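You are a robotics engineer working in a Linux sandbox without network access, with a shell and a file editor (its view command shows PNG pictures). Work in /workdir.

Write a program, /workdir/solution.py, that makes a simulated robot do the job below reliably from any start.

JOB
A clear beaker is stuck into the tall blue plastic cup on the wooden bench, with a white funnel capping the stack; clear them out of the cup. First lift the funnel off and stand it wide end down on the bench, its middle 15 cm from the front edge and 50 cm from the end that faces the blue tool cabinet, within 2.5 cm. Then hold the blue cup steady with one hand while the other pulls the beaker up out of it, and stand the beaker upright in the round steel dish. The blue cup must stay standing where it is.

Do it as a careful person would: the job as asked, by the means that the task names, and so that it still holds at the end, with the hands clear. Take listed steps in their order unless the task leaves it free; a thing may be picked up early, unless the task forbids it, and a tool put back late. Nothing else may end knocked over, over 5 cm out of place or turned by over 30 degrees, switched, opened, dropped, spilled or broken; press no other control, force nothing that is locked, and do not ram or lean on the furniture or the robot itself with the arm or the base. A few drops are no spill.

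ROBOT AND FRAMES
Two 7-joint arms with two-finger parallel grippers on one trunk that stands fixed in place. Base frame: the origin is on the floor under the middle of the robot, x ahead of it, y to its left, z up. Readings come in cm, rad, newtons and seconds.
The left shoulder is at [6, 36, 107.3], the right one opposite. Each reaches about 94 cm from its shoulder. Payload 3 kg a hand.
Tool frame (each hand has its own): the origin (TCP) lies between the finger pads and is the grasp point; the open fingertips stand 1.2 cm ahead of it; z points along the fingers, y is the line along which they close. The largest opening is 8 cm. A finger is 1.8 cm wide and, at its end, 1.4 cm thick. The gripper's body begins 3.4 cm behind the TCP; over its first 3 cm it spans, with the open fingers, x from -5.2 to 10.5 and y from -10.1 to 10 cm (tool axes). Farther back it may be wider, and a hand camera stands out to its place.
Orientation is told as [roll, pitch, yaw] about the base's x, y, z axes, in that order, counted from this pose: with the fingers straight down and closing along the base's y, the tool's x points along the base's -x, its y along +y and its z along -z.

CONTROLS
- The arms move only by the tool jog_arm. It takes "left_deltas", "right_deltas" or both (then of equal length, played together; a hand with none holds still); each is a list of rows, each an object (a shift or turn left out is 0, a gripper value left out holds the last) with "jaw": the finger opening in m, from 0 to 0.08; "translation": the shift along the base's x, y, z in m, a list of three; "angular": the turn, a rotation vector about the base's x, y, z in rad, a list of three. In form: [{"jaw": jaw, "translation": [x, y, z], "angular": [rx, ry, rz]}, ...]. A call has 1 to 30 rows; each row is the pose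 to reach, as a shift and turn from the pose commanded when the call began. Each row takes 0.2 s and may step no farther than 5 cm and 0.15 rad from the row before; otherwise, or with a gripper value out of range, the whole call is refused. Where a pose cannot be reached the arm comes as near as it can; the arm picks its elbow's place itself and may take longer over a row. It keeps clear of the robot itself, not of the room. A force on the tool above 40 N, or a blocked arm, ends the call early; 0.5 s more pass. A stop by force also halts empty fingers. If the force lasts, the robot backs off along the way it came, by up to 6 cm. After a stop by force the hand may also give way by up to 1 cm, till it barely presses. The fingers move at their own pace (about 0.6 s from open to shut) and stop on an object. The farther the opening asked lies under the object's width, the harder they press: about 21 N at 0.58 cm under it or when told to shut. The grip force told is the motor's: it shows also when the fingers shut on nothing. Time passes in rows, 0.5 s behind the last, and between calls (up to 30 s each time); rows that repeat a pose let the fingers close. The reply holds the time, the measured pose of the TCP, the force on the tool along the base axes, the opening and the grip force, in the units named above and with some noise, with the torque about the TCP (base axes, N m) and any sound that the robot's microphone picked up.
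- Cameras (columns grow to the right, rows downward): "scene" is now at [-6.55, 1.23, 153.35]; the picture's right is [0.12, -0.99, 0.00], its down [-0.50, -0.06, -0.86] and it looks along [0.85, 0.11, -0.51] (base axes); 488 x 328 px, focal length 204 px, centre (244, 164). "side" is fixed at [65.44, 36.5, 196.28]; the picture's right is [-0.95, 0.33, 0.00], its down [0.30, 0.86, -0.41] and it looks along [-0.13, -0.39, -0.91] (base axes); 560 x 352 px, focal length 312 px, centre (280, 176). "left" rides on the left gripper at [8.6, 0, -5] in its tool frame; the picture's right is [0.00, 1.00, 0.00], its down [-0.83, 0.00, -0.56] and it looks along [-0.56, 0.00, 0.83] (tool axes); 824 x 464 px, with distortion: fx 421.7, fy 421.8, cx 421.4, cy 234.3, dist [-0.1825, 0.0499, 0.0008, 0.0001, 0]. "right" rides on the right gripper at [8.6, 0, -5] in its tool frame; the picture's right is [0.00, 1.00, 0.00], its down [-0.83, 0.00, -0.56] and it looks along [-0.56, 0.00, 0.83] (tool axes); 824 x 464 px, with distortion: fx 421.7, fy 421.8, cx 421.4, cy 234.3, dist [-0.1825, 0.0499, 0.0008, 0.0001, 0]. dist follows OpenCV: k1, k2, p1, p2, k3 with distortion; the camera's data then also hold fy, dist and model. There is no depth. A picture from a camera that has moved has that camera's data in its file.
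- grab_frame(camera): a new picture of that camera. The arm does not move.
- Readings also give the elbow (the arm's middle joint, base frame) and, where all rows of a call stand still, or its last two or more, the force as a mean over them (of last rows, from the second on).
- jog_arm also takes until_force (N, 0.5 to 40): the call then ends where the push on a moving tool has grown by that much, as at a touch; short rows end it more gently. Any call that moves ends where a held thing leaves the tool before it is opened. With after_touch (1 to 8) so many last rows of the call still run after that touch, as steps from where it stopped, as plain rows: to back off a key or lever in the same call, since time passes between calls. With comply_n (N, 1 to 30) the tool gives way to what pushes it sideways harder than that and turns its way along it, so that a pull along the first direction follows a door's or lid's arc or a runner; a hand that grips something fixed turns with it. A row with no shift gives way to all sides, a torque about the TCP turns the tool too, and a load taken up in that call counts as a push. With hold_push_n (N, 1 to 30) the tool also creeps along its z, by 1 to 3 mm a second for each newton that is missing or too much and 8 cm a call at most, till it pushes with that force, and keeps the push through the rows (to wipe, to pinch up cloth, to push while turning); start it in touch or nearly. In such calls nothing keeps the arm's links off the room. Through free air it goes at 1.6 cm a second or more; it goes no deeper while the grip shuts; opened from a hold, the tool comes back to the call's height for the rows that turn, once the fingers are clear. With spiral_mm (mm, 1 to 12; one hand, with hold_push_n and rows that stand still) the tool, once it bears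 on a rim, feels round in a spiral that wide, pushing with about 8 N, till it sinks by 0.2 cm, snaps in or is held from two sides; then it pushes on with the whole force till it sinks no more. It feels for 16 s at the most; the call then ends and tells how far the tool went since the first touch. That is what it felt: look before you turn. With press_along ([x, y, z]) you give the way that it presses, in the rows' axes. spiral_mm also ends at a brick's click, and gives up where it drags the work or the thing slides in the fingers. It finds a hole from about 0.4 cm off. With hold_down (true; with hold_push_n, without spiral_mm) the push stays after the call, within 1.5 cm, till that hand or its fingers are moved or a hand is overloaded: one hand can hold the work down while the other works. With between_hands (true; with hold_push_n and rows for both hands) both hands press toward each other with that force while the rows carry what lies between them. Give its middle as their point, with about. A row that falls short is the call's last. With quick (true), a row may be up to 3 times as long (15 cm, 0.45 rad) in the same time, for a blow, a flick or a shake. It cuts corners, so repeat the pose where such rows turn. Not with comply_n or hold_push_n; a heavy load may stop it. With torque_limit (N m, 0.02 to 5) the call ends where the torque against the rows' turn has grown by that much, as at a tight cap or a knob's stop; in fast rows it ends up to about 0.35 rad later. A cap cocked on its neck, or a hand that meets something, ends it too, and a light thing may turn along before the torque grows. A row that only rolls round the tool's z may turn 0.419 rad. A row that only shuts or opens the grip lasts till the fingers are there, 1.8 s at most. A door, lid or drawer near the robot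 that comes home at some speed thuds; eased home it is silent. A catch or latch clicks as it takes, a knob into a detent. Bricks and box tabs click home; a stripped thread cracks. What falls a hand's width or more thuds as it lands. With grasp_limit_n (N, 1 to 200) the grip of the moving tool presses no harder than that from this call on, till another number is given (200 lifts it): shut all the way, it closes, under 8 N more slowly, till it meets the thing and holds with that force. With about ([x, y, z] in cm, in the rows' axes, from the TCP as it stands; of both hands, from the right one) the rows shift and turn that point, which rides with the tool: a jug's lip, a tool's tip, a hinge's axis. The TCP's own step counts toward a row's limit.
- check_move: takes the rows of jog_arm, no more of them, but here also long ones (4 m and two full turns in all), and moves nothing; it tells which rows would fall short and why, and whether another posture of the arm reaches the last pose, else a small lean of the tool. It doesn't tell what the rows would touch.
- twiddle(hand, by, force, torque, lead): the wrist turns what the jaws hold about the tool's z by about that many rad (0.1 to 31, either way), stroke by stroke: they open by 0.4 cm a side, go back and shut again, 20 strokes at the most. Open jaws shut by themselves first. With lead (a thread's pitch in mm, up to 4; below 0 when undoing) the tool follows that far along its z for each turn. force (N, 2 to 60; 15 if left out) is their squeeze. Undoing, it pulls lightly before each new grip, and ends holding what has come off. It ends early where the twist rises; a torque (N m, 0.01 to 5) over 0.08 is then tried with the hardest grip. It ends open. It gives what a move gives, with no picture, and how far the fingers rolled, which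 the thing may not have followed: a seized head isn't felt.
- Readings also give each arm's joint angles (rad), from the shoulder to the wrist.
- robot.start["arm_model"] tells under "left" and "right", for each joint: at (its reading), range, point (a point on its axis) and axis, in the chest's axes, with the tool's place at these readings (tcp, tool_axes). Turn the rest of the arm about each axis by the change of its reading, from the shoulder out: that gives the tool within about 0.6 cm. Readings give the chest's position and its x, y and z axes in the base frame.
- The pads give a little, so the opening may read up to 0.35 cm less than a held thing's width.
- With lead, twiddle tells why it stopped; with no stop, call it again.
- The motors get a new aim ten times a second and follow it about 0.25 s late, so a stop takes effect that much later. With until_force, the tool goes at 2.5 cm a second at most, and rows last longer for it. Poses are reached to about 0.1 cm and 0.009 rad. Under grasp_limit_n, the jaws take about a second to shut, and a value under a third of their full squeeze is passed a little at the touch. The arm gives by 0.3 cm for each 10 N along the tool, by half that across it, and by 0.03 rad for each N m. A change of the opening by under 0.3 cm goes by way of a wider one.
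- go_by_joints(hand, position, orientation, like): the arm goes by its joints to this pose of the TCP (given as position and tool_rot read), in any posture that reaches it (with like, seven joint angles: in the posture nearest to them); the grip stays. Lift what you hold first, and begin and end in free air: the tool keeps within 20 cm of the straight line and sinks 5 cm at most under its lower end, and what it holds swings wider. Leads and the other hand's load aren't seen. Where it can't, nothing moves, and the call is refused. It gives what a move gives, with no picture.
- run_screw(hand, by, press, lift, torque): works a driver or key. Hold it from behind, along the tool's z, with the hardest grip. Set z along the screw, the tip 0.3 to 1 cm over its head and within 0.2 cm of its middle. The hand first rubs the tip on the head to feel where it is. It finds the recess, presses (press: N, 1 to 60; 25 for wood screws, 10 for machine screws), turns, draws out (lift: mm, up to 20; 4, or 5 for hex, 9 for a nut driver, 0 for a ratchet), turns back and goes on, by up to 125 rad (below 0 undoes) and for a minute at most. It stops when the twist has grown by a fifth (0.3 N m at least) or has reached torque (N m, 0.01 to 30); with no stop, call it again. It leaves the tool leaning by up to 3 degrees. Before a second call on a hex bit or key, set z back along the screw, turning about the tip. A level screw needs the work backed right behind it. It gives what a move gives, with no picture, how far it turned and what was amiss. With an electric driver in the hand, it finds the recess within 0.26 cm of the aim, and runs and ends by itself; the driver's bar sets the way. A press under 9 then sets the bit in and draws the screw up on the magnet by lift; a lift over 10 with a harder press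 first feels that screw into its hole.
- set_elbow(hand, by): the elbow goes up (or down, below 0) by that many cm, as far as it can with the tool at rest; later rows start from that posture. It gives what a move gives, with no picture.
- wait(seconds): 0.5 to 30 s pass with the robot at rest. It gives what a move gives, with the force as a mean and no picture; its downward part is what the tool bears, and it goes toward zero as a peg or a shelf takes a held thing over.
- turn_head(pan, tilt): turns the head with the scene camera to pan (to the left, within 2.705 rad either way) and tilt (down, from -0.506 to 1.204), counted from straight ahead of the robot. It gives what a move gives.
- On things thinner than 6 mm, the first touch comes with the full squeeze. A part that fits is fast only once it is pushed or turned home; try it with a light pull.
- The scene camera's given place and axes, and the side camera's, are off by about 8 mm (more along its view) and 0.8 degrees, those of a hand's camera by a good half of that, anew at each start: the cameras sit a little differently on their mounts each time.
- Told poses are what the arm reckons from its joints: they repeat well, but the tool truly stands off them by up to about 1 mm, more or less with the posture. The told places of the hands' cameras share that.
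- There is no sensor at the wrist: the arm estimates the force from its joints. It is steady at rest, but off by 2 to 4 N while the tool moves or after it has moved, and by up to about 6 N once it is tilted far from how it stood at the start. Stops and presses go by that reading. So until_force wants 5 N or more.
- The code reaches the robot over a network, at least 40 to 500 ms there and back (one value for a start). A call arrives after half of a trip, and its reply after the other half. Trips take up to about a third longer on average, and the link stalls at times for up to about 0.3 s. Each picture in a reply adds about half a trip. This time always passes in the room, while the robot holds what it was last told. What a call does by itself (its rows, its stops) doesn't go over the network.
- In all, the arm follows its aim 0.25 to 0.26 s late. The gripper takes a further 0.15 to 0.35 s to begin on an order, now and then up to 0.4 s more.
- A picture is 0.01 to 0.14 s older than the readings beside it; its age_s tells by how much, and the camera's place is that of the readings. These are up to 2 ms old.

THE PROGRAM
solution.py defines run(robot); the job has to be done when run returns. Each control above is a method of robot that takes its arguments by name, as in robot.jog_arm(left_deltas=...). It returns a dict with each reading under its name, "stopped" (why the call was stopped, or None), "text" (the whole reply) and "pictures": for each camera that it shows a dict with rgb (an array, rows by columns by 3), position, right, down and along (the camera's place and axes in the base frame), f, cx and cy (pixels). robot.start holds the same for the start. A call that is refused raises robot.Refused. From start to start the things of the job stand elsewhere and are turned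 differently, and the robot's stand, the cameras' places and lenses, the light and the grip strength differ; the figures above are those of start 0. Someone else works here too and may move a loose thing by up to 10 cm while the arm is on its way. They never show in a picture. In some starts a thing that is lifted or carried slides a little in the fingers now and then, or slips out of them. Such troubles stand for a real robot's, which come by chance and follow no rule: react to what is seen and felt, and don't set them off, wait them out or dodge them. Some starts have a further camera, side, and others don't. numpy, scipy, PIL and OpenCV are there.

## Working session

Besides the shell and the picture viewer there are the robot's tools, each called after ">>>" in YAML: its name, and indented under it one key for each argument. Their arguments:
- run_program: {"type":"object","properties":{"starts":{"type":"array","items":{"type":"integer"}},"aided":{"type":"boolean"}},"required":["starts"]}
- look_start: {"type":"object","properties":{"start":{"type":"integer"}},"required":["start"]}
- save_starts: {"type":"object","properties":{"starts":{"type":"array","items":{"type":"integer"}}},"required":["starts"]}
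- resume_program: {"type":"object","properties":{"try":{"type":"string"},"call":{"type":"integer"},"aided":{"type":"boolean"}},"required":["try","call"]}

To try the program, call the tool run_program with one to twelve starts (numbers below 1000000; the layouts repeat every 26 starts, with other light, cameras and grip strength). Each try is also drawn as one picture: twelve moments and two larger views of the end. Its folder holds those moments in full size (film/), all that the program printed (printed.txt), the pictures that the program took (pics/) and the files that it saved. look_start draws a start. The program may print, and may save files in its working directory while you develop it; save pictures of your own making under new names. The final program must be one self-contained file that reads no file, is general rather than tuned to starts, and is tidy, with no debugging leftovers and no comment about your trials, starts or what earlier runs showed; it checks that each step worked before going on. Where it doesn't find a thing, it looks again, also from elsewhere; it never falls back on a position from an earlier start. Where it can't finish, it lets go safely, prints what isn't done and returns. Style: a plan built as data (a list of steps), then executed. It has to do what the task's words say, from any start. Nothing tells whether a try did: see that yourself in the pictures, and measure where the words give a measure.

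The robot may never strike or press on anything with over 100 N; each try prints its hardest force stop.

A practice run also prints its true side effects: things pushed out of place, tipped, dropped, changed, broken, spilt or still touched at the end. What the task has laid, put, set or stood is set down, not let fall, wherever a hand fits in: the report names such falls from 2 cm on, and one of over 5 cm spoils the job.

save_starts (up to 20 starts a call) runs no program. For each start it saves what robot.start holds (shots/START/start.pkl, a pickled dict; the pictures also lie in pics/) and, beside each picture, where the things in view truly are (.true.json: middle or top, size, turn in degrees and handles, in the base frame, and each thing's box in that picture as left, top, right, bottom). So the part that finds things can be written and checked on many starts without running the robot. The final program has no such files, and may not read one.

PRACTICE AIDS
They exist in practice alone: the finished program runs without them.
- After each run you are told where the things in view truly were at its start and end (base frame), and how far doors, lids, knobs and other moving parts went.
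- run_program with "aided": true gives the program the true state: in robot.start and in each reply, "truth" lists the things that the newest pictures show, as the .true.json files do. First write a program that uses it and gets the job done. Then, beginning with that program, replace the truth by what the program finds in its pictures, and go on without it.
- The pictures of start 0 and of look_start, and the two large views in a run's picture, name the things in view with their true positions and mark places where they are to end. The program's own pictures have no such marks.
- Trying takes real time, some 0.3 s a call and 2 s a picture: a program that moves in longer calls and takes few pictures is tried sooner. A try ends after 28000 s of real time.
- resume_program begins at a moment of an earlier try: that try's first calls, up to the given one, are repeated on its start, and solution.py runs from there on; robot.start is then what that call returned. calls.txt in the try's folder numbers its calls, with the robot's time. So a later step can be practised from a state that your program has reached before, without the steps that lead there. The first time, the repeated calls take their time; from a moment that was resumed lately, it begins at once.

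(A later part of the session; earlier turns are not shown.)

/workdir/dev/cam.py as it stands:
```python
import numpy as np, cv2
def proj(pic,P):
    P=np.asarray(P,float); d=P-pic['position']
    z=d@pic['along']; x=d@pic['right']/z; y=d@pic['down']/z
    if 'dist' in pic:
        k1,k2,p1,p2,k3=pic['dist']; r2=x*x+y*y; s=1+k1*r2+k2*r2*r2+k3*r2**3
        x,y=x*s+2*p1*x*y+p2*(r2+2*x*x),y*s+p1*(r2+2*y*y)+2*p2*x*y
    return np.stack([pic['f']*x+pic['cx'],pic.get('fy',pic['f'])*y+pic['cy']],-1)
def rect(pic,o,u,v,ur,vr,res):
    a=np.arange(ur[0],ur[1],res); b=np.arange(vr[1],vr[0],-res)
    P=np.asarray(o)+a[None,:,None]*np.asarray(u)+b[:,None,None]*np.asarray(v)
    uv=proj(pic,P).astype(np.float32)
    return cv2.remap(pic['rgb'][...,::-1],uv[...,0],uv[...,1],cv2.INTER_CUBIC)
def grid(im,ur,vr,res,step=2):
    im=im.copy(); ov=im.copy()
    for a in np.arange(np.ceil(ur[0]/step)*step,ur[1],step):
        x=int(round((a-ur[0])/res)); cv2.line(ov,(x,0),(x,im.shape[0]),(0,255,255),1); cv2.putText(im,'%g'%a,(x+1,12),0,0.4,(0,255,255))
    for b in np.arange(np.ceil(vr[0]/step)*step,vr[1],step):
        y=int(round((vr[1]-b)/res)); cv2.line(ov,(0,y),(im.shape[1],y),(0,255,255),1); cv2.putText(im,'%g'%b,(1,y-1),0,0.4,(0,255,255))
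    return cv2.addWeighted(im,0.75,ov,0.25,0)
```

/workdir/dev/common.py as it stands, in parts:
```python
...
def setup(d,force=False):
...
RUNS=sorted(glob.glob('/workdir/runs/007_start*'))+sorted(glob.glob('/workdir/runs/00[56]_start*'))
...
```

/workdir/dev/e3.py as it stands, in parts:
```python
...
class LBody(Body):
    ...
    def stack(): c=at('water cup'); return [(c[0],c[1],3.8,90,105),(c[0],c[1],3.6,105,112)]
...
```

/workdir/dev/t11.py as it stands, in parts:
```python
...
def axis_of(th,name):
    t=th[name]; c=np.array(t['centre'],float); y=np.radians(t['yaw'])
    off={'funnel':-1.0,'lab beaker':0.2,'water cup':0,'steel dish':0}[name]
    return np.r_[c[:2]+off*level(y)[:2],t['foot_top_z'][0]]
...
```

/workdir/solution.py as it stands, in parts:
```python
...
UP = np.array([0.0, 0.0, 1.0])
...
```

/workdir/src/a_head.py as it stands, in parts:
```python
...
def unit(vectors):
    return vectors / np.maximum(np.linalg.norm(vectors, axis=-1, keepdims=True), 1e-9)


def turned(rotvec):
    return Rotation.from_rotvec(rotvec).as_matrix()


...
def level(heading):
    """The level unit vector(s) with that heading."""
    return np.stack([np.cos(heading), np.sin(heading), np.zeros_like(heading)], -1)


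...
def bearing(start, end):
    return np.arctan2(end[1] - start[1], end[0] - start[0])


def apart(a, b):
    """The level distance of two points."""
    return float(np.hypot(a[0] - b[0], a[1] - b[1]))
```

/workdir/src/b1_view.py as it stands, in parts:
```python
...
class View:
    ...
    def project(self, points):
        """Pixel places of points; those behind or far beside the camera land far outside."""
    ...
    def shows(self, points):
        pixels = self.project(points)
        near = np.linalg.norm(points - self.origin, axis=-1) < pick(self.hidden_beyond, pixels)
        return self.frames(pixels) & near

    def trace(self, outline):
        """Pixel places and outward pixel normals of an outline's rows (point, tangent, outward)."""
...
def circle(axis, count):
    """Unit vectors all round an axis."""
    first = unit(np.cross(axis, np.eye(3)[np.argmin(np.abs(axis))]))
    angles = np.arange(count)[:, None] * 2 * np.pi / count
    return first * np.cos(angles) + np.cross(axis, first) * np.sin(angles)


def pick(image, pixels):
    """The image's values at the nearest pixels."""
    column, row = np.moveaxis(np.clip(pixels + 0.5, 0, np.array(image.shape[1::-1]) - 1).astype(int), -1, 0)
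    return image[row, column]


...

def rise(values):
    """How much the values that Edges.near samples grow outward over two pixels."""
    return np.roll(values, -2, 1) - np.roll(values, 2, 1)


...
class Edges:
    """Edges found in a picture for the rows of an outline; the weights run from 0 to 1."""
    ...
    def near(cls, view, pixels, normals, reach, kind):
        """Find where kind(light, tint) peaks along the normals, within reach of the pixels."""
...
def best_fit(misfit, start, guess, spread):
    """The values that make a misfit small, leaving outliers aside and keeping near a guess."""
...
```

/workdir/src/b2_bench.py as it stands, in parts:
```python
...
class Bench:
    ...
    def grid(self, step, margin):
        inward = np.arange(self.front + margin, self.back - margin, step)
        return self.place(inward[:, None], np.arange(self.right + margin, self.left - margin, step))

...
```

```bash
cd /workdir && cat dev/e3.py dev/common.py dev/data.py
```

```text
import pickle,time
np.set_printoptions(precision=2,suppress=True,linewidth=170)
class Bench:
    def __init__(s,front): s.front=front
    def distance(s,p):
        out=s.front-p[...,0]; over=p[...,2]-90
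        d=np.hypot(np.maximum(out,0),np.maximum(over,0))+np.minimum(np.maximum(out,over),0)
        return np.minimum(d,s.front+66-p[...,0])
r=np.radians
class LBody(Body):
    log=[]; th={}; tag=''
    def call(s,control,**a):
        rep=super().call(control,**a)
        for t in rep.get('truth',[]): s.th[t['name']]=t
        s.log.append((s.tag,control,a,rep)); return rep
def run(robot):
    import builtins,io; global print; buf=io.StringIO(); print=lambda *a,**k: builtins.print(*a,file=buf)
    b=LBody(robot)
    try: job(b,robot)
    except Exception as e: print('SETBACK',b.tag,e)
    pickle.dump(b.log,open('log.pkl','wb')); open('out.txt','w').write(buf.getvalue())
def job(b,robot):
    th=b.th
    for t in robot.start['truth']: th[t['name']]=t
    bx,by=th.get('side bench top',{'top':[81.5,0,0]})['top'][:2]; dx,dy=bx-81.5,by
    bench=Bench(48.5+dx); goal=np.array([63.5+dx,-25+dy,90])
    at=lambda n:np.array(th[n]['centre'][:2]+[90])
    clutter=[(78+dx,-33+dy,5.5,90,93.5),(101+dx,-33+dy,6,90,117),(96+dx,22+dy,8,90,92),(97+dx,34+dy,4,90,97),(63+dx,-57+dy,8,90,94.5)]
    fun=lambda p:[(p[0],p[1],7.8,p[2],p[2]+1),(p[0],p[1],5.6,p[2],p[2]+2.5),(p[0],p[1],3.8,p[2],p[2]+5),(p[0],p[1],2.2,p[2],p[2]+7),(p[0],p[1],1,p[2],p[2]+12.6)]
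    def stack(): c=at('water cup'); return [(c[0],c[1],3.8,90,105),(c[0],c[1],3.6,105,112)]
    def dishp(): c=at('steel dish'); return [(c[0],c[1],7,90,96)]
    def room(h,posts,handled=[]):
        o=b.arms[OTHER[h]]; return Room(bench,clutter+posts,handled,o.balls(b.joints(OTHER[h])[None])[0],o.radii)
    def show(n,m):
        if m is None: print('   ',n,None); return m
        print('   ',n,m.hand,'cost %.2f'%m.cost,{k:round(float(np.degrees(v) if k in('heading','dip','turn') else v),1) for k,v in m.settings.items()},m.joints); return m
    def jog(tag,h,p,R=None,**k):
        b.tag=tag; st=b.jog(h,p,R,**k)
        if st or np.linalg.norm(b.pose(h)[0]-p)>.3: print(tag,'stop',st and st[:70],b.pose(h)[0]-p,b.readings[h+'_contact_force'])
        return st
    def go(h,q,rm):
        b.tag='transit'; route=joint_route(b.arms[h],b.joints(h),q,rm,np.random.default_rng(0))
        if route is None: raise Setback('no route')
        [b.swing(h,x) for x in route]; print('transit',h,len(route),b.joints(h)-q)
    W={}
    def look(tag):
        b.tag=tag
        for c in('left','right','scene'): b.call('grab_frame',camera=c)
    def home(h,to,rm):
        a=b.arms[h]; tr,miss=a.follow(W[h][None],[(np.array([[34,42*SIDE[h],138.]]),aimed(bearing([24,42*SIDE[h]],to),r(78))[None])]); go(h,tr[0,-1],rm)
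    b.log.append(('start','start',{},robot.start))
    for h in HANDS:
        jog('watch',h,np.array([34,42*SIDE[h],138]),aimed(-.25*SIDE[h],r(78)),pace=4); W[h]=b.joints(h)
    b.call('turn_head',pan=0.05,tilt=0.6)
    look('watch')
    for attempt in range(3):
        cup=at('water cup'); opts=[]
        for h in HANDS:
            a=b.arms[h]; be=bearing(a.shoulder,cup)
            rin=room(h,stack()+dishp(),fun(cup+[0,0,18.8])); rc=room(h,stack()+dishp())
            L=cup+unit(goal-cup)*14
            def lay(s):
                R=aimed(s['heading'],s['dip'],s['up']>.5); n=len(R); p=np.tile(cup+[0,0,29.1],(n,1)); R2=aimed(s['heading']+s['turn'],s['dip'],s['up']>.5); g=np.tile(goal+[0,0,10.3],(n,1))
                return (p,R),[([(p-10*R[...,2],R)],rin),([(p+5.5*UP,R),(np.tile(L+34.6*UP,(n,1)),R),(g+2*UP,R2),(g,R2),(g-8*R2[...,2],R2)],rc)],1.0*(s['dip']-1.1)**2
            m=show('funnel',search(a,b.joints(h),dict(heading=(be-1.3,be+1.3),dip=(r(20),r(90)),up=(0,1),turn=(-1.6,1.6)),lay))
            if m: opts.append(m)
        m=min(opts,key=lambda m:m.cost); h=m.hand; s=m.settings
        go(h,m.entry,room(h,stack()+dishp()+fun(cup+[0,0,18.8])))
        look('funnel look')
        if apart(cup,at('water cup'))<1: break
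        print('MOVED',cup,at('water cup'))
    R=aimed(s['heading'],s['dip'],s['up']>.5); R2=aimed(s['heading']+s['turn'],s['dip'],s['up']>.5); p=cup+[0,0,29.1]; g=goal+[0,0,10.3]
    jog('funnel in',h,p,R,pace=1.5); print('funnel grip',b.jaw(h,0),b.readings[h+'_grasp_force'])
    jog('funnel lift',h,p+5.5*UP,pace=1.5); jog('funnel away',h,cup+unit(goal-cup)*14+34.6*UP,pace=2.5); jog('funnel down',h,g+2*UP,R2,pace=2.5)
    look('funnel hover')
    jog('funnel touch',h,g-1*UP,pace=.6,until_force=6); b.jaw(h,8)
    jog('funnel back',h,g-8*R2[:,2],pace=2); b.call('grab_frame',camera=h)
    go(h,W[h],room(h,stack()+dishp()+fun(goal))); look('watch2')
    for attempt in range(3):
        cup=at('water cup'); dish=at('steel dish'); opts=[]
        def beaker_move(h,rms):
            a=b.arms[h]; be=bearing(a.shoulder,cup)
            def lay(s):
                R=aimed(s['heading'],s['dip'],s['up']>.5); f=level(s['heading']); d=.75*np.cos(s['dip']); hh=np.minimum((3-(3.55-d)*np.cos(s['dip']))/np.sin(s['dip']),2.5)
                p=cup+UP*(22-hh)[:,None]-d[:,None]*f; R2=aimed(s['heading']+s['turn'],s['dip'],s['up']>.5); g=dish+UP*(9.85-hh)[:,None]-d[:,None]*level(s['heading']+s['turn'])
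                return (p,R),[([(p-9*R[...,2],R)],rms[0]),([(p+5*UP,R)],rms[0]),([(p+5*UP,R),(p+5*UP+unit(dish-cup)*10,R),(g+7.5*UP,R2),(g,R2),(g-8*R2[...,2],R2)],rms[1])],1.0*(s['dip']-1.25)**2
            return show('beaker',search(a,b.joints(h),dict(heading=(be-1.3,be+1.3),dip=(r(30),r(90)),up=(0,1),turn=(-1.6,1.6)),lay))
        for h in HANDS:
            o=OTHER[h]; r2=Room(bench,clutter+dishp()+fun(goal),stack())
            mb=beaker_move(h,[r2,r2])
            if mb is None: continue
            a=b.arms[o]; be=bearing(a.shoulder,cup)
            rm=Room(bench,clutter+dishp()+fun(goal),stack(),b.arms[h].balls(mb.joints[None])[0],b.arms[h].radii); 
            def lay(s):
                R=aimed(s['heading'],s['dip'],s['up']>.5); d=3.95-3.4*np.cos(s['dip'])+2*np.sin(s['dip'])+s['short']; f=level(s['heading'])
                p=cup+UP*s['height'][:,None]-f*d[:,None]
                return (p,R),[([(p-7*f,R),(p-9*f+6*UP,R)],rm)],0.1*(s['height']-7)+3*s['dip']+2*s['short']
            mc=show('cup',search(a,b.joints(o),dict(heading=(be-1.6,be+1.6),dip=(0,r(18)),up=(0,1),height=(6.5,12.5),short=(0,.6)),lay))
            if mc: opts.append((mb.cost+mc.cost,mb,mc))
        _,mb,mc=min(opts,key=lambda o:o[0]); h=mb.hand; o=mc.hand; s=mc.settings
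        go(o,mc.entry,room(o,stack()+dishp()+fun(goal)))
        R=aimed(s['heading'],s['dip'],s['up']>.5); d=3.95-3.4*np.cos(s['dip'])+2*np.sin(s['dip'])+s['short']; f=level(s['heading']); pc=cup+UP*s['height']-f*d
        b.tag='cup look0'; b.call('grab_frame',camera=o)
        if apart(cup,at('water cup'))<1:
            jog('cup pre',o,pc-7*f,R,pace=2); b.call('grab_frame',camera=o)
            if apart(cup,at('water cup'))<1: break
            jog('cup off',o,pc-9*f+6*UP,R,pace=2)
        print('MOVED',cup,at('water cup')); go(o,W[o],room(o,stack()+dishp()+fun(goal)))
    jog('cup in',o,pc,R,pace=1,until_force=10); print('cup grip',s['height'],b.jaw(o,0),b.readings[o+'_grasp_force'],b.joints(o)-mc.joints)
    cup=at('water cup')
    m=beaker_move(h,[room(h,dishp()+fun(goal),stack()),Room(bench,clutter+dishp()+fun(goal),stack())]); s=m.settings
    go(h,m.entry,room(h,stack()+dishp()+fun(goal))); b.tag='beaker look'; b.call('grab_frame',camera=h)
    R=aimed(s['heading'],s['dip'],s['up']>.5); d=.75*np.cos(s['dip']); hh=min((3-(3.55-d)*np.cos(s['dip']))/np.sin(s['dip']),2.5)
    p=at('lab beaker')+UP*(22-hh)-d*level(s['heading']); p=at('water cup')+UP*(22-hh)-d*level(s['heading']); R2=aimed(s['heading']+s['turn'],s['dip'],s['up']>.5)
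    jog('beaker in',h,p,R,pace=1,until_force=10); print('beaker grip',b.jaw(h,0),b.readings[h+'_grasp_force'],'spout rel',(th['lab beaker']['yaw']+180-np.degrees(s['heading'])+180)%360-180)
    for k in range(1,7):
        b.tag='pull'; b.call('jog_arm',**{h+'_deltas':[{'translation':[0,0,.002]}]}); print('  pull',b.readings[h+'_contact_force'][2],b.readings[o+'_contact_force'][2],th['lab beaker']['foot_top_z'],th['water cup']['foot_top_z'],b.width(h))
    b.told[h]=(p+1.2*UP,R)
    jog('pull',h,p+5*UP,pace=.7); b.call('grab_frame',camera=h)
    b.tag='cup open'; b.jaw(o,8); jog('cup back',o,pc-7*f,pace=1.5); jog('cup back',o,pc-9*f+6*UP,pace=2.5)
    home(o,dish,room(o,stack()+dishp()+fun(goal))); look('dish first')
    jog('beaker away',h,p+5*UP+unit(dish-cup)*10,pace=2.5)
    for k in range(3):
        dish=at('steel dish'); g=dish+UP*(9.85-hh)-d*level(s['heading']+s['turn'])
        jog('beaker over',h,g+7.5*UP,R2,pace=2.5); look('dish look')
        if apart(dish,at('steel dish'))<.5: break
        print('DISH MOVED',dish,at('steel dish'))
    jog('beaker low',h,g+2*UP,pace=1.5); jog('beaker touch',h,g-1*UP,pace=.6,until_force=6); b.jaw(h,8)
    jog('beaker back',h,g-8*R2[:,2],pace=1.5); b.call('grab_frame',camera=h)
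    home(h,dish,room(h,stack()+dishp()+fun(goal))); look('end')
import sys,pickle,time,glob,os; sys.path.insert(0,'/workdir/dev')
exec(''.join(open(f).read() for f in sorted(glob.glob('/workdir/src/[a-d]*.py'))))
from data import load; from mont import mont
np.set_printoptions(precision=2,suppress=True,linewidth=190)
def pose_of(rd,h): return np.array(rd[h+'_position']),Rotation.from_euler('xyz',rd[h+'_tool_rot']).as_matrix()@FINGERS_DOWN
FB=[(0,0.7,0.3,1.45),(0,1.0,-0.8,1.5),(0,1.6,-2.2,1.6),(0,2.2,-3.4,1.6)]
def blockers(rd,arms,cam):
    B=[]
    for h in HANDS:
        if h==cam:
            p,R=pose_of(rd,h); w=rd[h+'_gripper_width']/2
            B+=[(*p+R@[x,s*(y+w),z],r) for x,y,z,r in FB for s in(1,-1)]
        else: B+=list(np.c_[arms[h].balls(np.array([rd[h+'_joint angles']]))[0],arms[h].radii+.5])
    return np.array(B)
def setup(d,force=False):
    D=load(d); arms={h:Arm(h,D[0]['readings']) for h in HANDS}
    def told(g,c):
        if c not in HANDS: return camera_pose(g['pictures'][c])
        p0,R0=pose_of(D[0]['readings'],c); c0,A0=camera_pose(D[0]['pictures'][c]); p,R=pose_of(g['readings'],c)
        return p+R@R0.T@(c0-p0),R@R0.T@A0
    mk=lambda g,c,m,k:View(c,g['pictures'][c],told(g,c),blockers(g['readings'],arms,c),m,k)
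    f=d+'/cal.pkl'
    if force or not os.path.exists(f):
        casts={c:colour_cast(mk(D[1],c,np.zeros(6),0)) for c in CAMERAS}
        items=[(D[0],'left'),(D[0],'right'),(D[1],'left'),(D[1],'right'),(D[1],'scene')]
        views=[mk(g,c,np.zeros(6),casts[c]) for g,c in items]
        pads=[pad_outlines(*pose_of(g['readings'],c),g['readings'][c+'_gripper_width']) if c in HANDS else [] for g,c in items]
        bench,mounts=calibrate(views,pads); pickle.dump((astuple(bench),mounts,casts),open(f,'wb'))
    b,mounts,casts=pickle.load(open(f,'rb'))
    for g in D: g['views']={c:mk(g,c,mounts[c],casts[c]) for c in g['pictures'] if c in CAMERAS}
    return D,Bench(*b),mounts,arms
RUNS=sorted(glob.glob('/workdir/runs/007_start*'))+sorted(glob.glob('/workdir/runs/00[56]_start*'))
def draw(v,pts_list,scale=1,crop=None,gamma=.8):
    im=cv2.resize((255*(v.picture['rgb'][...,::-1]/255.)**gamma).astype('uint8'),None,fx=scale,fy=scale,interpolation=cv2.INTER_CUBIC)
    for pts,col in pts_list:
        for u in pts: cv2.circle(im,tuple(np.rint((u+.5)*scale-.5).astype(int).tolist()),1,col,-1)
    if crop is not None:
        c,w,h=crop; x,y=np.clip(np.rint(c*scale).astype(int)-[w//2,h//2],0,np.maximum([im.shape[1]-w,im.shape[0]-h],0)); im=im[y:y+h,x:x+w]
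    return im
import pickle,glob,numpy as np
def load(d):
    """list of dicts: tag, pictures, readings, truth (one per group of consecutive pictures)"""
    L=pickle.load(open(d+'/log.pkl','rb')); out=[]; rd={}; th={}; prev=None
    if L[0][0]!='start':
        n=int(d.split('start')[-1]); S=pickle.load(open(f'/workdir/shots/{n}/start.pkl','rb')); L=[('start','start',{},S)]+L
    for tag,c,a,rep in L:
        rd.update({k:v for k,v in rep.items() if k not in('pictures','truth')})
        for t in rep.get('truth',[]): th[t['name']]=t
        if rep.get('pictures') and c in('start','grab_frame'):
            if not(prev=='grab_frame' and out[-1]['tag']==tag): out.append(dict(tag=tag,pictures={}))
            out[-1]['pictures'].update(rep['pictures']); out[-1]['readings']=dict(rd); out[-1]['truth']=dict(th)
        prev=c
    return out
```

```bash
cd /workdir && cat dev/mont.py dev/t11.py dev/t12.py && ls runs && cat > dev/v1.py <<'E'
exec(open('/workdir/dev/common.py').read())
D,bench,mounts,arms=setup(sys.argv[1])
print([ (g['tag'],list(g['pictures'])) for g in D])
g=D[1]
ims=[g['pictures'][c]['rgb'][...,::-1] for c in ('left','right','scene')]
ims.append(D[0]['pictures']['left']['rgb'][...,::-1])
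ims=[cv2.resize(i,(824,464)) for i in ims]
cv2.imwrite('/workdir/dev/m1.png',np.vstack([np.hstack(ims[:2]),np.hstack(ims[2:])]))
print({k:(v['centre'],v.get('size')) for k,v in g['truth'].items() if 'centre' in v})
E
python dev/v1.py runs/007_start13
```

```text
import sys,cv2,numpy as np
def mont(files,out,cols,scale=1.0,labels=None):
    ims=[]
    for i,f in enumerate(files):
        im=cv2.imread(f) if isinstance(f,str) else f.copy()
        if scale!=1: im=cv2.resize(im,None,fx=scale,fy=scale,interpolation=cv2.INTER_AREA if scale<1 else cv2.INTER_CUBIC)
        lab=labels[i] if labels else (f if isinstance(f,str) else str(i))
        cv2.putText(im,str(lab)[-40:],(3,14),cv2.FONT_HERSHEY_SIMPLEX,0.45,(0,255,255),1)
        ims.append(im)
    h=max(i.shape[0] for i in ims); w=max(i.shape[1] for i in ims)
    rows=(len(ims)+cols-1)//cols
    M=np.zeros((rows*h,cols*w,3),np.uint8)
    for i,im in enumerate(ims):
        r,c=divmod(i,cols); M[r*h:r*h+im.shape[0],c*w:c*w+im.shape[1]]=im
    cv2.imwrite(out,M)
if __name__=='__main__':
    mont(sys.argv[4:],sys.argv[1],int(sys.argv[2]),float(sys.argv[3]))
exec(open('/workdir/dev/common.py').read())
from cam import grid
def axis_of(th,name):
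    t=th[name]; c=np.array(t['centre'],float); y=np.radians(t['yaw'])
    off={'funnel':-1.0,'lab beaker':0.2,'water cup':0,'steel dish':0}[name]
    return np.r_[c[:2]+off*level(y)[:2],t['foot_top_z'][0]]
def side(v,base,ur,vr,res):
    s=unit(np.cross(UP,v.origin-base)); a=np.arange(ur[0],ur[1],res); b=np.arange(vr[1],vr[0],-res)
    uv=v.project(base+a[None,:,None]*s+b[:,None,None]*UP).astype(np.float32)
    im=cv2.remap(v.picture['rgb'][...,::-1],uv[...,0],uv[...,1],cv2.INTER_CUBIC); im=(255*(im/255.)**.7).astype('uint8')
    return grid(im,ur,vr,res,1)
if __name__=='__main__':
    cands={n:[] for n in('funnel','steel dish','water cup','lab beaker')}
    for d in RUNS:
        D,b,m,arms=setup(d)
        for g in D[1:]:
            for c,v in g['views'].items():
                for n in cands:
                    if n not in g['truth']: continue
                    base=axis_of(g['truth'],n); H=g['truth'][n]['size'][2]; mid=base+H/2*UP
                    if v.shows(np.array([base,base+H*UP,mid+6*v.axes[:,0],mid-6*v.axes[:,0]])).all() or (n=='water cup' and g['tag']=='cup pre'):
                        r=mid-v.origin; dist=np.linalg.norm(r); cands[n].append((abs(r[2])/dist+dist/120,d,g['tag'],c,dist))
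    ims=[]
    for n,L in cands.items():
        for sc,d,tag,c,dist in sorted(L)[:2]:
            D,*_=setup(d); g=[g for g in D if g['tag']==tag][0]; print(n,d,tag,c,dist)
            ims.append(side(g['views'][c],axis_of(g['truth'],n),(-8,8),(-1.5,16.5),.04))
    mont(ims,'/workdir/dev/m1.png',4,1)
exec(open('/workdir/dev/common.py').read())
from t11 import axis_of
jobs={'cup pre':(CUP,'water cup',('cup pre',)),'cup look0':(CUP,'water cup',('cup look0',)),'cup watch':(CUP,'water cup',('watch',)),'funnel back':(FUNNEL,'funnel',('funnel back',)),'funnel watch2':(FUNNEL,'funnel',('watch2',)),'funnel look':(FUNNEL,'funnel',('funnel look',)),'dish watch':(DISH,'steel dish',('watch',)),'dish first':(DISH,'steel dish',('dish first',)),'dish look':(DISH,'steel dish',('dish look',))}
jobs={k:v for k,v in jobs.items() if len(set(sys.argv[1:])-{'force'})<1 or any(a in k for a in sys.argv[1:])}
out={k:[] for k in jobs}; prof={k:[] for k in jobs}; ims={k:[] for k in jobs}
for d in RUNS:
    D,b,m,arms=setup(d,'force' in sys.argv)
    for k,(shape,name,tags) in jobs.items():
        for g in D:
            if g['tag'] in tags:
                true=axis_of(g['truth'],name); views=list(g['views'].values())
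                foot,sup=fit_outline(shape,views,true+[.4,-.4,0],spread=(2,2,.01 if true[2]<91 else .3))
                v=min(views,key=lambda v:np.linalg.norm(v.origin-true)); f=unit((true-v.origin)*[1,1,0]); e=foot-true
                out[k].append([e@f,e@np.cross(UP,f),e[2],sup])
                for (vv,pts,ed,sl),ag in zip(*fit_outline.debug):
                    if vv is v:
                        sc=v.focal[0]/np.linalg.norm(pts+foot-v.origin,axis=1)
                        prof[k]+=[(p[2],-r) for p,r,w in zip(pts,ed.misfit(v.project(pts+foot))/np.maximum(ed.weights,1e-3)/sc,ed.weights) if w>.5]
                        s=1 if np.median(sc)>14 else 3
                        ims[k].append((sup,d[-8:],draw(v,[(ed.pixels[ag],(0,255,0)),(v.project(pts+foot)[~ag],(0,0,255))],s,(v.project(foot+shape.profile[-1][1]/2*UP),400,400))))
show=[];lab=[]
for k in jobs:
    o=np.array(out[k]); P=np.array(prof[k]); print(k,len(o),'mean',o.mean(0),'sd',o.std(0),'max',np.abs(o).max(0),'min sup %.2f'%o[:,3].min())
    hs=np.unique(np.round(P[:,0],1)); print('    ',' '.join('%.1f:%.2f'%(h,np.median(P[np.round(P[:,0],1)==h,1])) for h in hs[::max(1,len(hs)//14)].tolist()+[hs[-1]]))
    for s,n,im in sorted(ims[k],key=lambda x:x[0])[:max(1,12//len(jobs))]: show.append(im); lab.append(f'{k} {n} {s:.2f}')
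mont(show,'/workdir/dev/m1.png',4,1,lab)
003_start0
004_start0
005_start21
005_start23
005_start6
005_start7
006_start1
006_start10
006_start2
006_start3
006_start4
006_start5
006_start8
006_start9
007_start11
007_start12
007_start13
007_start14
007_start15
007_start16
007_start17
007_start18
007_start19
007_start20
007_start22
007_start24
008_start12
[('start', ['scene', 'right', 'left', 'side']), ('watch', ['left', 'right', 'scene']), ('funnel look', ['left', 'right', 'scene']), ('funnel hover', ['left', 'right', 'scene']), ('funnel back', ['right']), ('watch2', ['left', 'right', 'scene']), ('cup look0', ['right']), ('cup pre', ['right']), ('beaker look', ['left']), ('pull', ['left']), ('dish first', ['left', 'right', 'scene']), ('dish look', ['left', 'right', 'scene']), ('beaker back', ['left']), ('end', ['left', 'right', 'scene'])]
{'funnel': ([63.6, -9.6, 115.2], [13.5, 11.5, 12.5]), 'water cup': ([62.6, -9.4, 97.5], [7.8, 7.6, 15.0]), 'lab beaker': ([62.4, -9.4, 107.3], [7.5, 7.1, 9.5]), 'steel dish': ([62.3, 21.1, 93.0], [14.0, 13.6, 6.0])}
```

View /workdir/dev/m1.png

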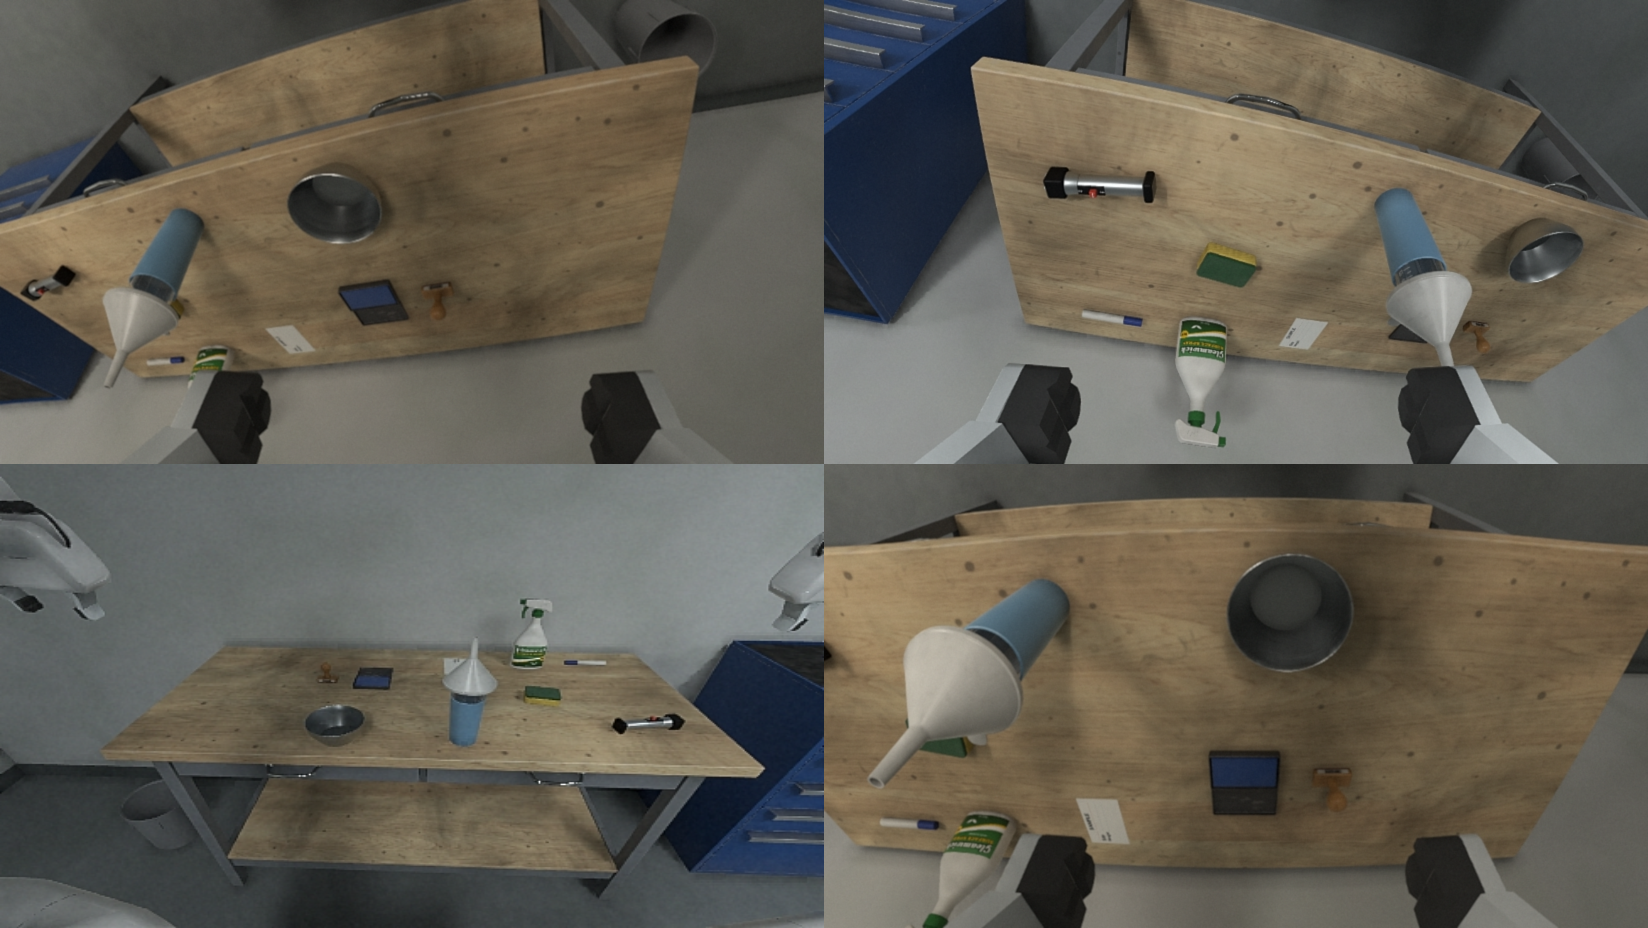

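```bash
cd /workdir && cp src/b3_things.py dev/b3_old.py.txt && cat > src/b3_things.py <<'E'


# ---------------------------------------------------------------- finding the things

def blue(view):
    return np.clip(-1.5 * view.warmth - 0.3, 0, 1)


def colourless(view):
    return np.clip(1.6 - 2 * np.abs(view.warmth), 0, 1)


def streaked(view):
    """How near each pixel is to a thin dark line."""
    lines = cv2.morphologyEx(np.log(view.light), cv2.MORPH_BLACKHAT, np.ones((5, 5)))
    return cv2.dilate(np.clip(lines / 0.15, 0, 1), np.ones((3, 3)))


@dataclass(frozen=True)
class Shape:
    """A kind of thing that is round about its axis."""
    name: str
    profile: tuple   # (radius, height) of what shows of it, from the foot upward
    bulk: tuple      # cylinders (radius, low, high) that cover it
    mask: object     # gives an image of how well each pixel suits it, from 0 to 1
    inset: float     # how far inside the outline that mask is read
    edge: object     # what its outline looks like, going outward

    @property
    def radius(self):
        return max(radius for radius, _, _ in self.bulk)

    def silhouette(self, eye):
        """Points and tangents of the outline that an eye sees, all in the thing's own frame."""
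        corners = np.array(self.profile, float)
        runs = unit(np.diff(corners, axis=0))
        faces = np.vstack([[0, -1], runs[:, ::-1] * [1, -1], [0, 1]])
        rows = []
        for (radius, height), below, above in zip(corners, faces, faces[1:]):
            spokes = circle(UP, round(2 * np.pi * radius / 0.5))
            sight = np.stack([spokes @ eye - radius, np.full(len(spokes), eye[2] - height)])
            if above[1] > below[1]:
                rows += [(radius * spoke + height * UP, np.cross(UP, spoke))
                         for spoke in spokes[(below @ sight > 0) != (above @ sight > 0)]]
        for start, end, run, (out, up) in zip(corners, corners[1:], runs, faces[1:]):
            for radius, height in np.linspace(start, end, round(np.linalg.norm(end - start) / 0.5) + 2)[1:-1]:
                cosine = (radius - up / out * (eye[2] - height)) / max(np.hypot(*eye[:2]), 1e-6)
                if abs(cosine) < 1:
                    rows += [(radius * spoke + height * UP, run[0] * spoke + run[1] * UP)
                             for spoke in level(bearing((0, 0), eye) + np.arccos(cosine) * np.array([-1, 1]))]
        return np.swapaxes(rows, 0, 1)


CUP = Shape("cup", ((3.24, 0.15), (3.85, 15.0)), ((3.85, 0, 15.0),), blue, 0.7, growing_warmer)
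DISH = Shape("dish", ((6.95, 5.85), (6.95, 6.0)), ((7.0, 0, 6.0),), colourless, 0.7, growing_warmer)
BEAKER = Shape("beaker", ((3.45, 9.39), (3.45, 9.4)), ((3.6, 0, 9.5),), streaked, 0.0, dark_line)
FUNNEL = Shape("funnel", ((5.73, 0.0), (5.73, 0.6), (0.84, 7.2), (0.6, 12.5)),
               ((7.8, 0, 1.0), (5.6, 1.0, 2.5), (3.8, 2.5, 5.0), (2.2, 5.0, 7.0), (1.0, 7.0, 12.6)),
               colourless, 0.5, any_change)
# How far a fit may take a thing from where it is expected: x, y, z and the two tilts.
STANDING = np.array([2.0, 2.0, 0.01, 1e-4, 1e-4])
PERCHED = np.array([2.0, 2.0, 0.4, 0.05, 0.05])
GOOD_SUPPORT = 0.5


@dataclass(frozen=True, eq=False)
class Thing:
    """Where a thing is, and which share of its outline the pictures support."""
    shape: Shape
    foot: np.ndarray
    tilt: tuple = (0.0, 0.0)  # about the base's x and y
    support: float = 0.0

    @cached_property
    def frame(self):
        return turned([*self.tilt, 0])

    def at(self, height):
        return self.foot + height * self.frame[:, 2]

    def posts(self):
        """Upright cylinders (x, y, radius, foot, top) that cover it."""
        sine, cosine = np.hypot(*self.frame[:2, 2]), abs(self.frame[2, 2])
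        posts = []
        for radius, low, high in self.shape.bulk:
            (x, y, z), half = self.at((low + high) / 2), (high - low) / 2
            rise_ = half * cosine + radius * sine
            posts.append((x, y, max(radius, radius * cosine + half * sine), z - rise_, z + rise_))
        return posts

    def outline(self, eye):
        """The rows (point, tangent, outward) of the outline that an eye sees."""
        eye = (eye - self.foot) @ self.frame
        points, tangents = self.shape.silhouette(eye)
        low, high = self.shape.profile[0][1], self.shape.profile[-1][1]
        cores = np.clip(points[:, 2:], 0.9 * low + 0.1 * high, 0.1 * low + 0.9 * high) * UP
        outwards = unit(np.cross(tangents, points - eye))
        outwards *= np.sign((outwards * (points - cores)).sum(1, keepdims=True))
        rows = np.stack([points, tangents, outwards], 1) @ self.frame.T
        rows[:, 0] += self.foot
        return rows

    def fitted(self, views, spread=STANDING, reaches=(1.2, 0.5, 0.25)):
        """The thing moved onto the edges near its outline."""
        def moved(values):
            return Thing(self.shape, values[:3], tuple(values[3:]))

        def misfit(values):
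            then = moved(values)
            return np.concatenate([edges.misfit(view.project(then.foot + points @ then.frame.T)) / slack
                                   for view, points, edges, slack in found])

        guess = values = np.array([*self.foot, *self.tilt])
        for reach in reaches:
            now, found = moved(values), []
            for view in views:
                rows = now.outline(view.origin)
                rows = rows[view.shows(rows[:, 0])]
                scale = view.focal[0] / np.linalg.norm(now.at(np.mean(self.shape.profile, 0)[1]) - view.origin)
                edges = Edges.near(view, *view.trace(rows), max(round(reach * scale), 2), self.shape.edge)
                found.append((view, (rows[:, 0] - now.foot) @ now.frame, edges, max(1.0, 0.06 * scale)))
            values = best_fit(misfit, values, guess, spread)
        weights = np.concatenate([edges.weights for _, _, edges, _ in found])
        agreed = (np.abs(misfit(values)) < 1.2 * weights) & (weights > 0.4)
        return replace(moved(values), support=agreed.sum() / max(len(agreed), 40))


def sightings(shape, views, feet, tilt=(0.0, 0.0), count=4):
    """The few likeliest places of a thing, out of a grid of places for its foot."""
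    scores = np.zeros(feet.shape[:2])
    for view in views:
        mask = shape.mask(view)
        for row, column in itertools.product(*(range(0, size, 20) for size in scores.shape)):
            tile = np.s_[row:row + 20, column:column + 20]
            middle = feet[tile].mean((0, 1))
            rows = Thing(shape, middle, tilt).outline(view.origin)
            rows = rows[::len(rows) // 20]
            points, outwards = rows[:, 0] + (feet[tile] - middle)[:, :, None], rows[:, 2]
            inner, outer = (pick(mask, view.project(points + step * outwards)) for step in (-shape.inset, 0.9))
            scores[tile] += ((inner - outer) * view.shows(points)).mean(-1)
    peaks = np.where(scores == ndimage.maximum_filter(scores, 7), scores, -1).ravel()
    return [(peaks[index], Thing(shape, feet.reshape(-1, 3)[index], tilt)) for index in np.argsort(-peaks)[:count]]
E
python - <<'E'
import re
s=open('/workdir/src/b1_view.py').read()
s=s.replace('''def rise(values):''','''def dark_line(light, tint):
    return (np.minimum(np.roll(light, 4, 1), np.roll(light, -4, 1)) - light) / 0.08


def rise(values):''')
open('/workdir/src/b1_view.py','w').write(s)
E
cat > dev/t16.py <<'E'
exec(open('/workdir/dev/common.py').read())
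from t11 import axis_of
jobs=[(CUP,'water cup','watch'),(CUP,'water cup','watch2'),(DISH,'steel dish','watch'),(DISH,'steel dish','watch2'),(DISH,'steel dish','end'),(FUNNEL,'funnel','watch2'),(FUNNEL,'funnel','watch')]
out={}
for d in RUNS:
    D,b,m,arms=setup(d)
    for shape,name,tag in jobs:
        for g in D:
            if g['tag']==tag:
                true=axis_of(g['truth'],name); views=list(g['views'].values()); t0=time.time()
                S=sightings(shape,views,b.grid(1,1)); F=[t.fitted(views) for s,t in S]; dt=time.time()-t0
                good=[(s,f) for (s,_),f in zip(S,F) if np.linalg.norm(f.foot-true)<1.5]; bad=[(s,f) for (s,_),f in zip(S,F) if np.linalg.norm(f.foot-true)>=1.5]
                out.setdefault((name,tag),[]).append([good[0][0] if good else 0,max([f.support for s,f in good],default=0),apart(good[0][1].foot,true) if good else 9,max([s for s,f in bad],default=0),max([f.support for s,f in bad],default=0),dt])
for k,o in out.items():
    o=np.array(o); print(k,len(o),'score,sup,err,falsescore,falsesup,t','\n min',o.min(0),'med',np.median(o,0),'max',o.max(0))
E
time python dev/t16.py
```

```text
('water cup', 'watch') 24 score,sup,err,falsescore,falsesup,t 
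 min [0.94 0.76 0.02 0.33 0.13 0.64] med [1.5  0.84 0.07 0.49 0.17 0.74] max [1.73 0.94 0.23 0.68 0.2  0.86]
('water cup', 'watch2') 12 score,sup,err,falsescore,falsesup,t 
 min [1.61 0.92 0.02 0.43 0.13 0.67] med [1.79 0.96 0.1  0.58 0.17 0.75] max [1.96 1.   0.23 0.68 0.23 0.78]
('steel dish', 'watch') 24 score,sup,err,falsescore,falsesup,t 
 min [1.91 0.75 0.01 0.63 0.11 0.64] med [2.82 0.95 0.09 0.75 0.21 0.71] max [3.   1.   0.51 0.93 0.26 0.78]
('steel dish', 'watch2') 12 score,sup,err,falsescore,falsesup,t 
 min [2.4  0.79 0.03 0.84 0.14 0.66] med [2.76 0.94 0.13 0.92 0.2  0.71] max [2.97 1.   0.55 1.05 0.23 0.78]
('steel dish', 'end') 21 score,sup,err,falsescore,falsesup,t 
 min [1.   0.73 0.03 0.52 0.14 0.48] med [2.49 0.87 0.17 0.78 0.19 0.72] max [2.91 0.99 0.46 0.91 0.23 0.82]
('funnel', 'watch2') 12 score,sup,err,falsescore,falsesup,t 
 min [2.23 0.75 0.04 0.74 0.32 0.66] med [2.5  0.84 0.2  0.82 0.36 0.75] max [2.69 0.91 0.33 0.92 0.42 0.83]
('funnel', 'watch') 24 score,sup,err,falsescore,falsesup,t 
 min [0.   0.   9.   0.6  0.26 0.68] med [0.   0.   9.   0.77 0.36 0.74] max [0.   0.   9.   0.94 0.46 0.79]
real	1m34.748s
user	1m33.160s
sys	0m0.544s
```

```bash
cd /workdir && cat > dev/t17.py <<'E'
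exec(open('/workdir/dev/common.py').read())
from t11 import axis_of
out={}
for d in RUNS:
    D,b,m,arms=setup(d); G={g['tag']:g for g in D}
    def test(key,tag,shape,start,spread,true=None,**k):
        if tag not in G: return
        g=G[tag]; views=list(g['views'].values()); th=g['truth']
        f=Thing(shape,start(th)).fitted(views,spread,**k)
        e=f.foot-(axis_of(th,true) if true else start(th))
        out.setdefault(key,[]).append([f.support,np.hypot(*e[:2]),e[2],np.degrees(np.hypot(*f.tilt))])
    cup=lambda h:(lambda th:axis_of(th,'water cup')*[1,1,0]+[.1,.1,h]); dish=lambda th:axis_of(th,'steel dish')*[1,1,0]+[.3,.3,90.35]
    test('funnel on stack watch','watch',FUNNEL,cup(109),PERCHED,'funnel')
    test('funnel on stack close','funnel look',FUNNEL,cup(109),PERCHED,'funnel')
    test('NO funnel on stack','watch2',FUNNEL,cup(109),PERCHED)
    test('NO funnel on stack end','end',FUNNEL,cup(109),PERCHED)
    test('beaker in cup','watch2',BEAKER,cup(102.5),PERCHED*[1,1,1,.01,.01],'lab beaker',reaches=(.5,.25))
    test('beaker in cup close','beaker look',BEAKER,cup(102.5),STANDING,'lab beaker',reaches=(.5,.25))
    test('NO beaker in cup','end',BEAKER,cup(102.5),PERCHED*[1,1,1,.01,.01],reaches=(.5,.25))
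    test('beaker in dish','end',BEAKER,dish,PERCHED,'lab beaker',reaches=(.6,.4,.25))
    test('beaker in dish close','beaker back',BEAKER,dish,STANDING,'lab beaker',reaches=(.6,.4,.25))
    test('NO beaker in dish','watch2',BEAKER,dish,PERCHED,reaches=(.6,.4,.25))
for k,o in out.items():
    o=np.array(o); print(k,len(o),'sup,err,dz,tilt','\n min',o.min(0),'med',np.median(o,0),'max',o.max(0))
E
time python dev/t17.py
```

```text
funnel on stack watch 24 sup,err,dz,tilt 
 min [ 0.59  0.12 -0.23  0.14] med [0.82 0.21 0.2  1.55] max [0.95 2.11 0.91 4.36]
funnel on stack close 24 sup,err,dz,tilt 
 min [0.63 0.09 0.1  0.98] med [0.86 0.19 0.21 1.72] max [1.   0.34 0.3  3.22]
NO funnel on stack 12 sup,err,dz,tilt 
 min [ 0.18  0.18 -0.72  0.72] med [ 0.24  0.37 -0.33  4.99] max [0.31 0.97 0.26 7.71]
NO funnel on stack end 21 sup,err,dz,tilt 
 min [ 0.    0.   -0.51  0.  ] med [0.16 0.47 0.07 1.6 ] max [0.23 1.7  0.61 4.75]
beaker in cup 12 sup,err,dz,tilt 
 min [ 0.57  0.01 -0.06  0.  ] med [0.73 0.15 0.02 0.  ] max [0.86 0.32 0.22 0.  ]
beaker in cup close 23 sup,err,dz,tilt 
 min [ 0.21  0.01 -0.01  0.  ] med [ 0.56  0.44 -0.    0.  ] max [0.86 1.67 0.   0.  ]
NO beaker in cup 21 sup,err,dz,tilt 
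 min [ 0.    0.   -0.19  0.  ] med [0.05 0.29 0.01 0.  ] max [0.13 1.47 0.29 0.  ]
beaker in dish 21 sup,err,dz,tilt 
 min [ 0.48  0.09 -0.17  0.25] med [0.66 0.19 0.09 1.14] max [0.85 0.67 0.29 3.42]
beaker in dish close 21 sup,err,dz,tilt 
 min [ 0.19  0.03 -0.05  0.  ] med [ 0.51  1.99 -0.05  0.  ] max [ 0.86  6.17 -0.03  0.  ]
NO beaker in dish 12 sup,err,dz,tilt 
 min [ 0.05  0.1  -0.37  0.15] med [0.16 0.34 0.04 1.38] max [0.23 0.8  0.59 4.24]
real	0m10.457s
user	0m10.164s
sys	0m0.380s
```

```bash
cd /workdir && cat > dev/t18.py <<'E'
exec(open('/workdir/dev/common.py').read())
from t11 import axis_of
ims=[];labs=[]
for d in RUNS:
    D,b,m,arms=setup(d); G={g['tag']:g for g in D}
    g=G['watch']; th=g['truth']
    f=Thing(FUNNEL,axis_of(th,'water cup')*[1,1,0]+[0,0,109]).fitted(list(g['views'].values()),PERCHED)
    if apart(f.foot,axis_of(th,'funnel'))>.6: print(d,f.foot,axis_of(th,'funnel'),th['funnel']['centre'],th['water cup']['centre'],f.support)
    if 'watch2' not in G: continue
    g=G['watch2']; th=g['truth']; lip=np.radians(th['lab beaker']['yaw']+180); row=[]
    for c,v in g['views'].items():
        f=Thing(BEAKER,axis_of(th,'water cup')*[1,1,0]+[0,0,102.5]).fitted([v],STANDING,(.5,.25))
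        a=lip+np.radians(np.arange(-180,180,1.5)); rr=np.arange(4.8,2.4,-.04)
        P=f.at(9.4)+rr[:,None,None]*level(a); uv=v.project(P).astype(np.float32)
        im=cv2.remap(v.light,uv[...,0],uv[...,1],cv2.INTER_LINEAR); im=np.clip(im/np.median(im)*130,0,255).astype('uint8'); im[~v.shows(P)]=0
        row.append(cv2.cvtColor(im,cv2.COLOR_GRAY2BGR))
    ims.append(np.hstack(row))
cv2.imwrite('/workdir/dev/m1.png',cv2.resize(np.vstack(ims),None,fx=1.6,fy=1.3))
E
time python dev/t18.py
```

```text
/workdir/runs/005_start21 [ 89.68   4.8  109.64] [ 91.61   3.98 108.8 ] [92.0, 4.9, 115.2] [91.6, 4.0, 97.5] 0.6557377049180327
/workdir/runs/006_start10 [ 74.95   3.16 108.57] [ 74.27   2.87 108.8 ] [75.2, 2.5, 115.2] [74.3, 2.9, 97.5] 0.8058252427184466
/workdir/runs/006_start5 [ 81.29   1.49 108.67] [ 80.55   1.8  108.8 ] [80.5, 0.8, 115.2] [80.6, 1.8, 97.5] 0.7753623188405797
real	0m4.299s
user	0m4.202s
sys	0m0.236s
```

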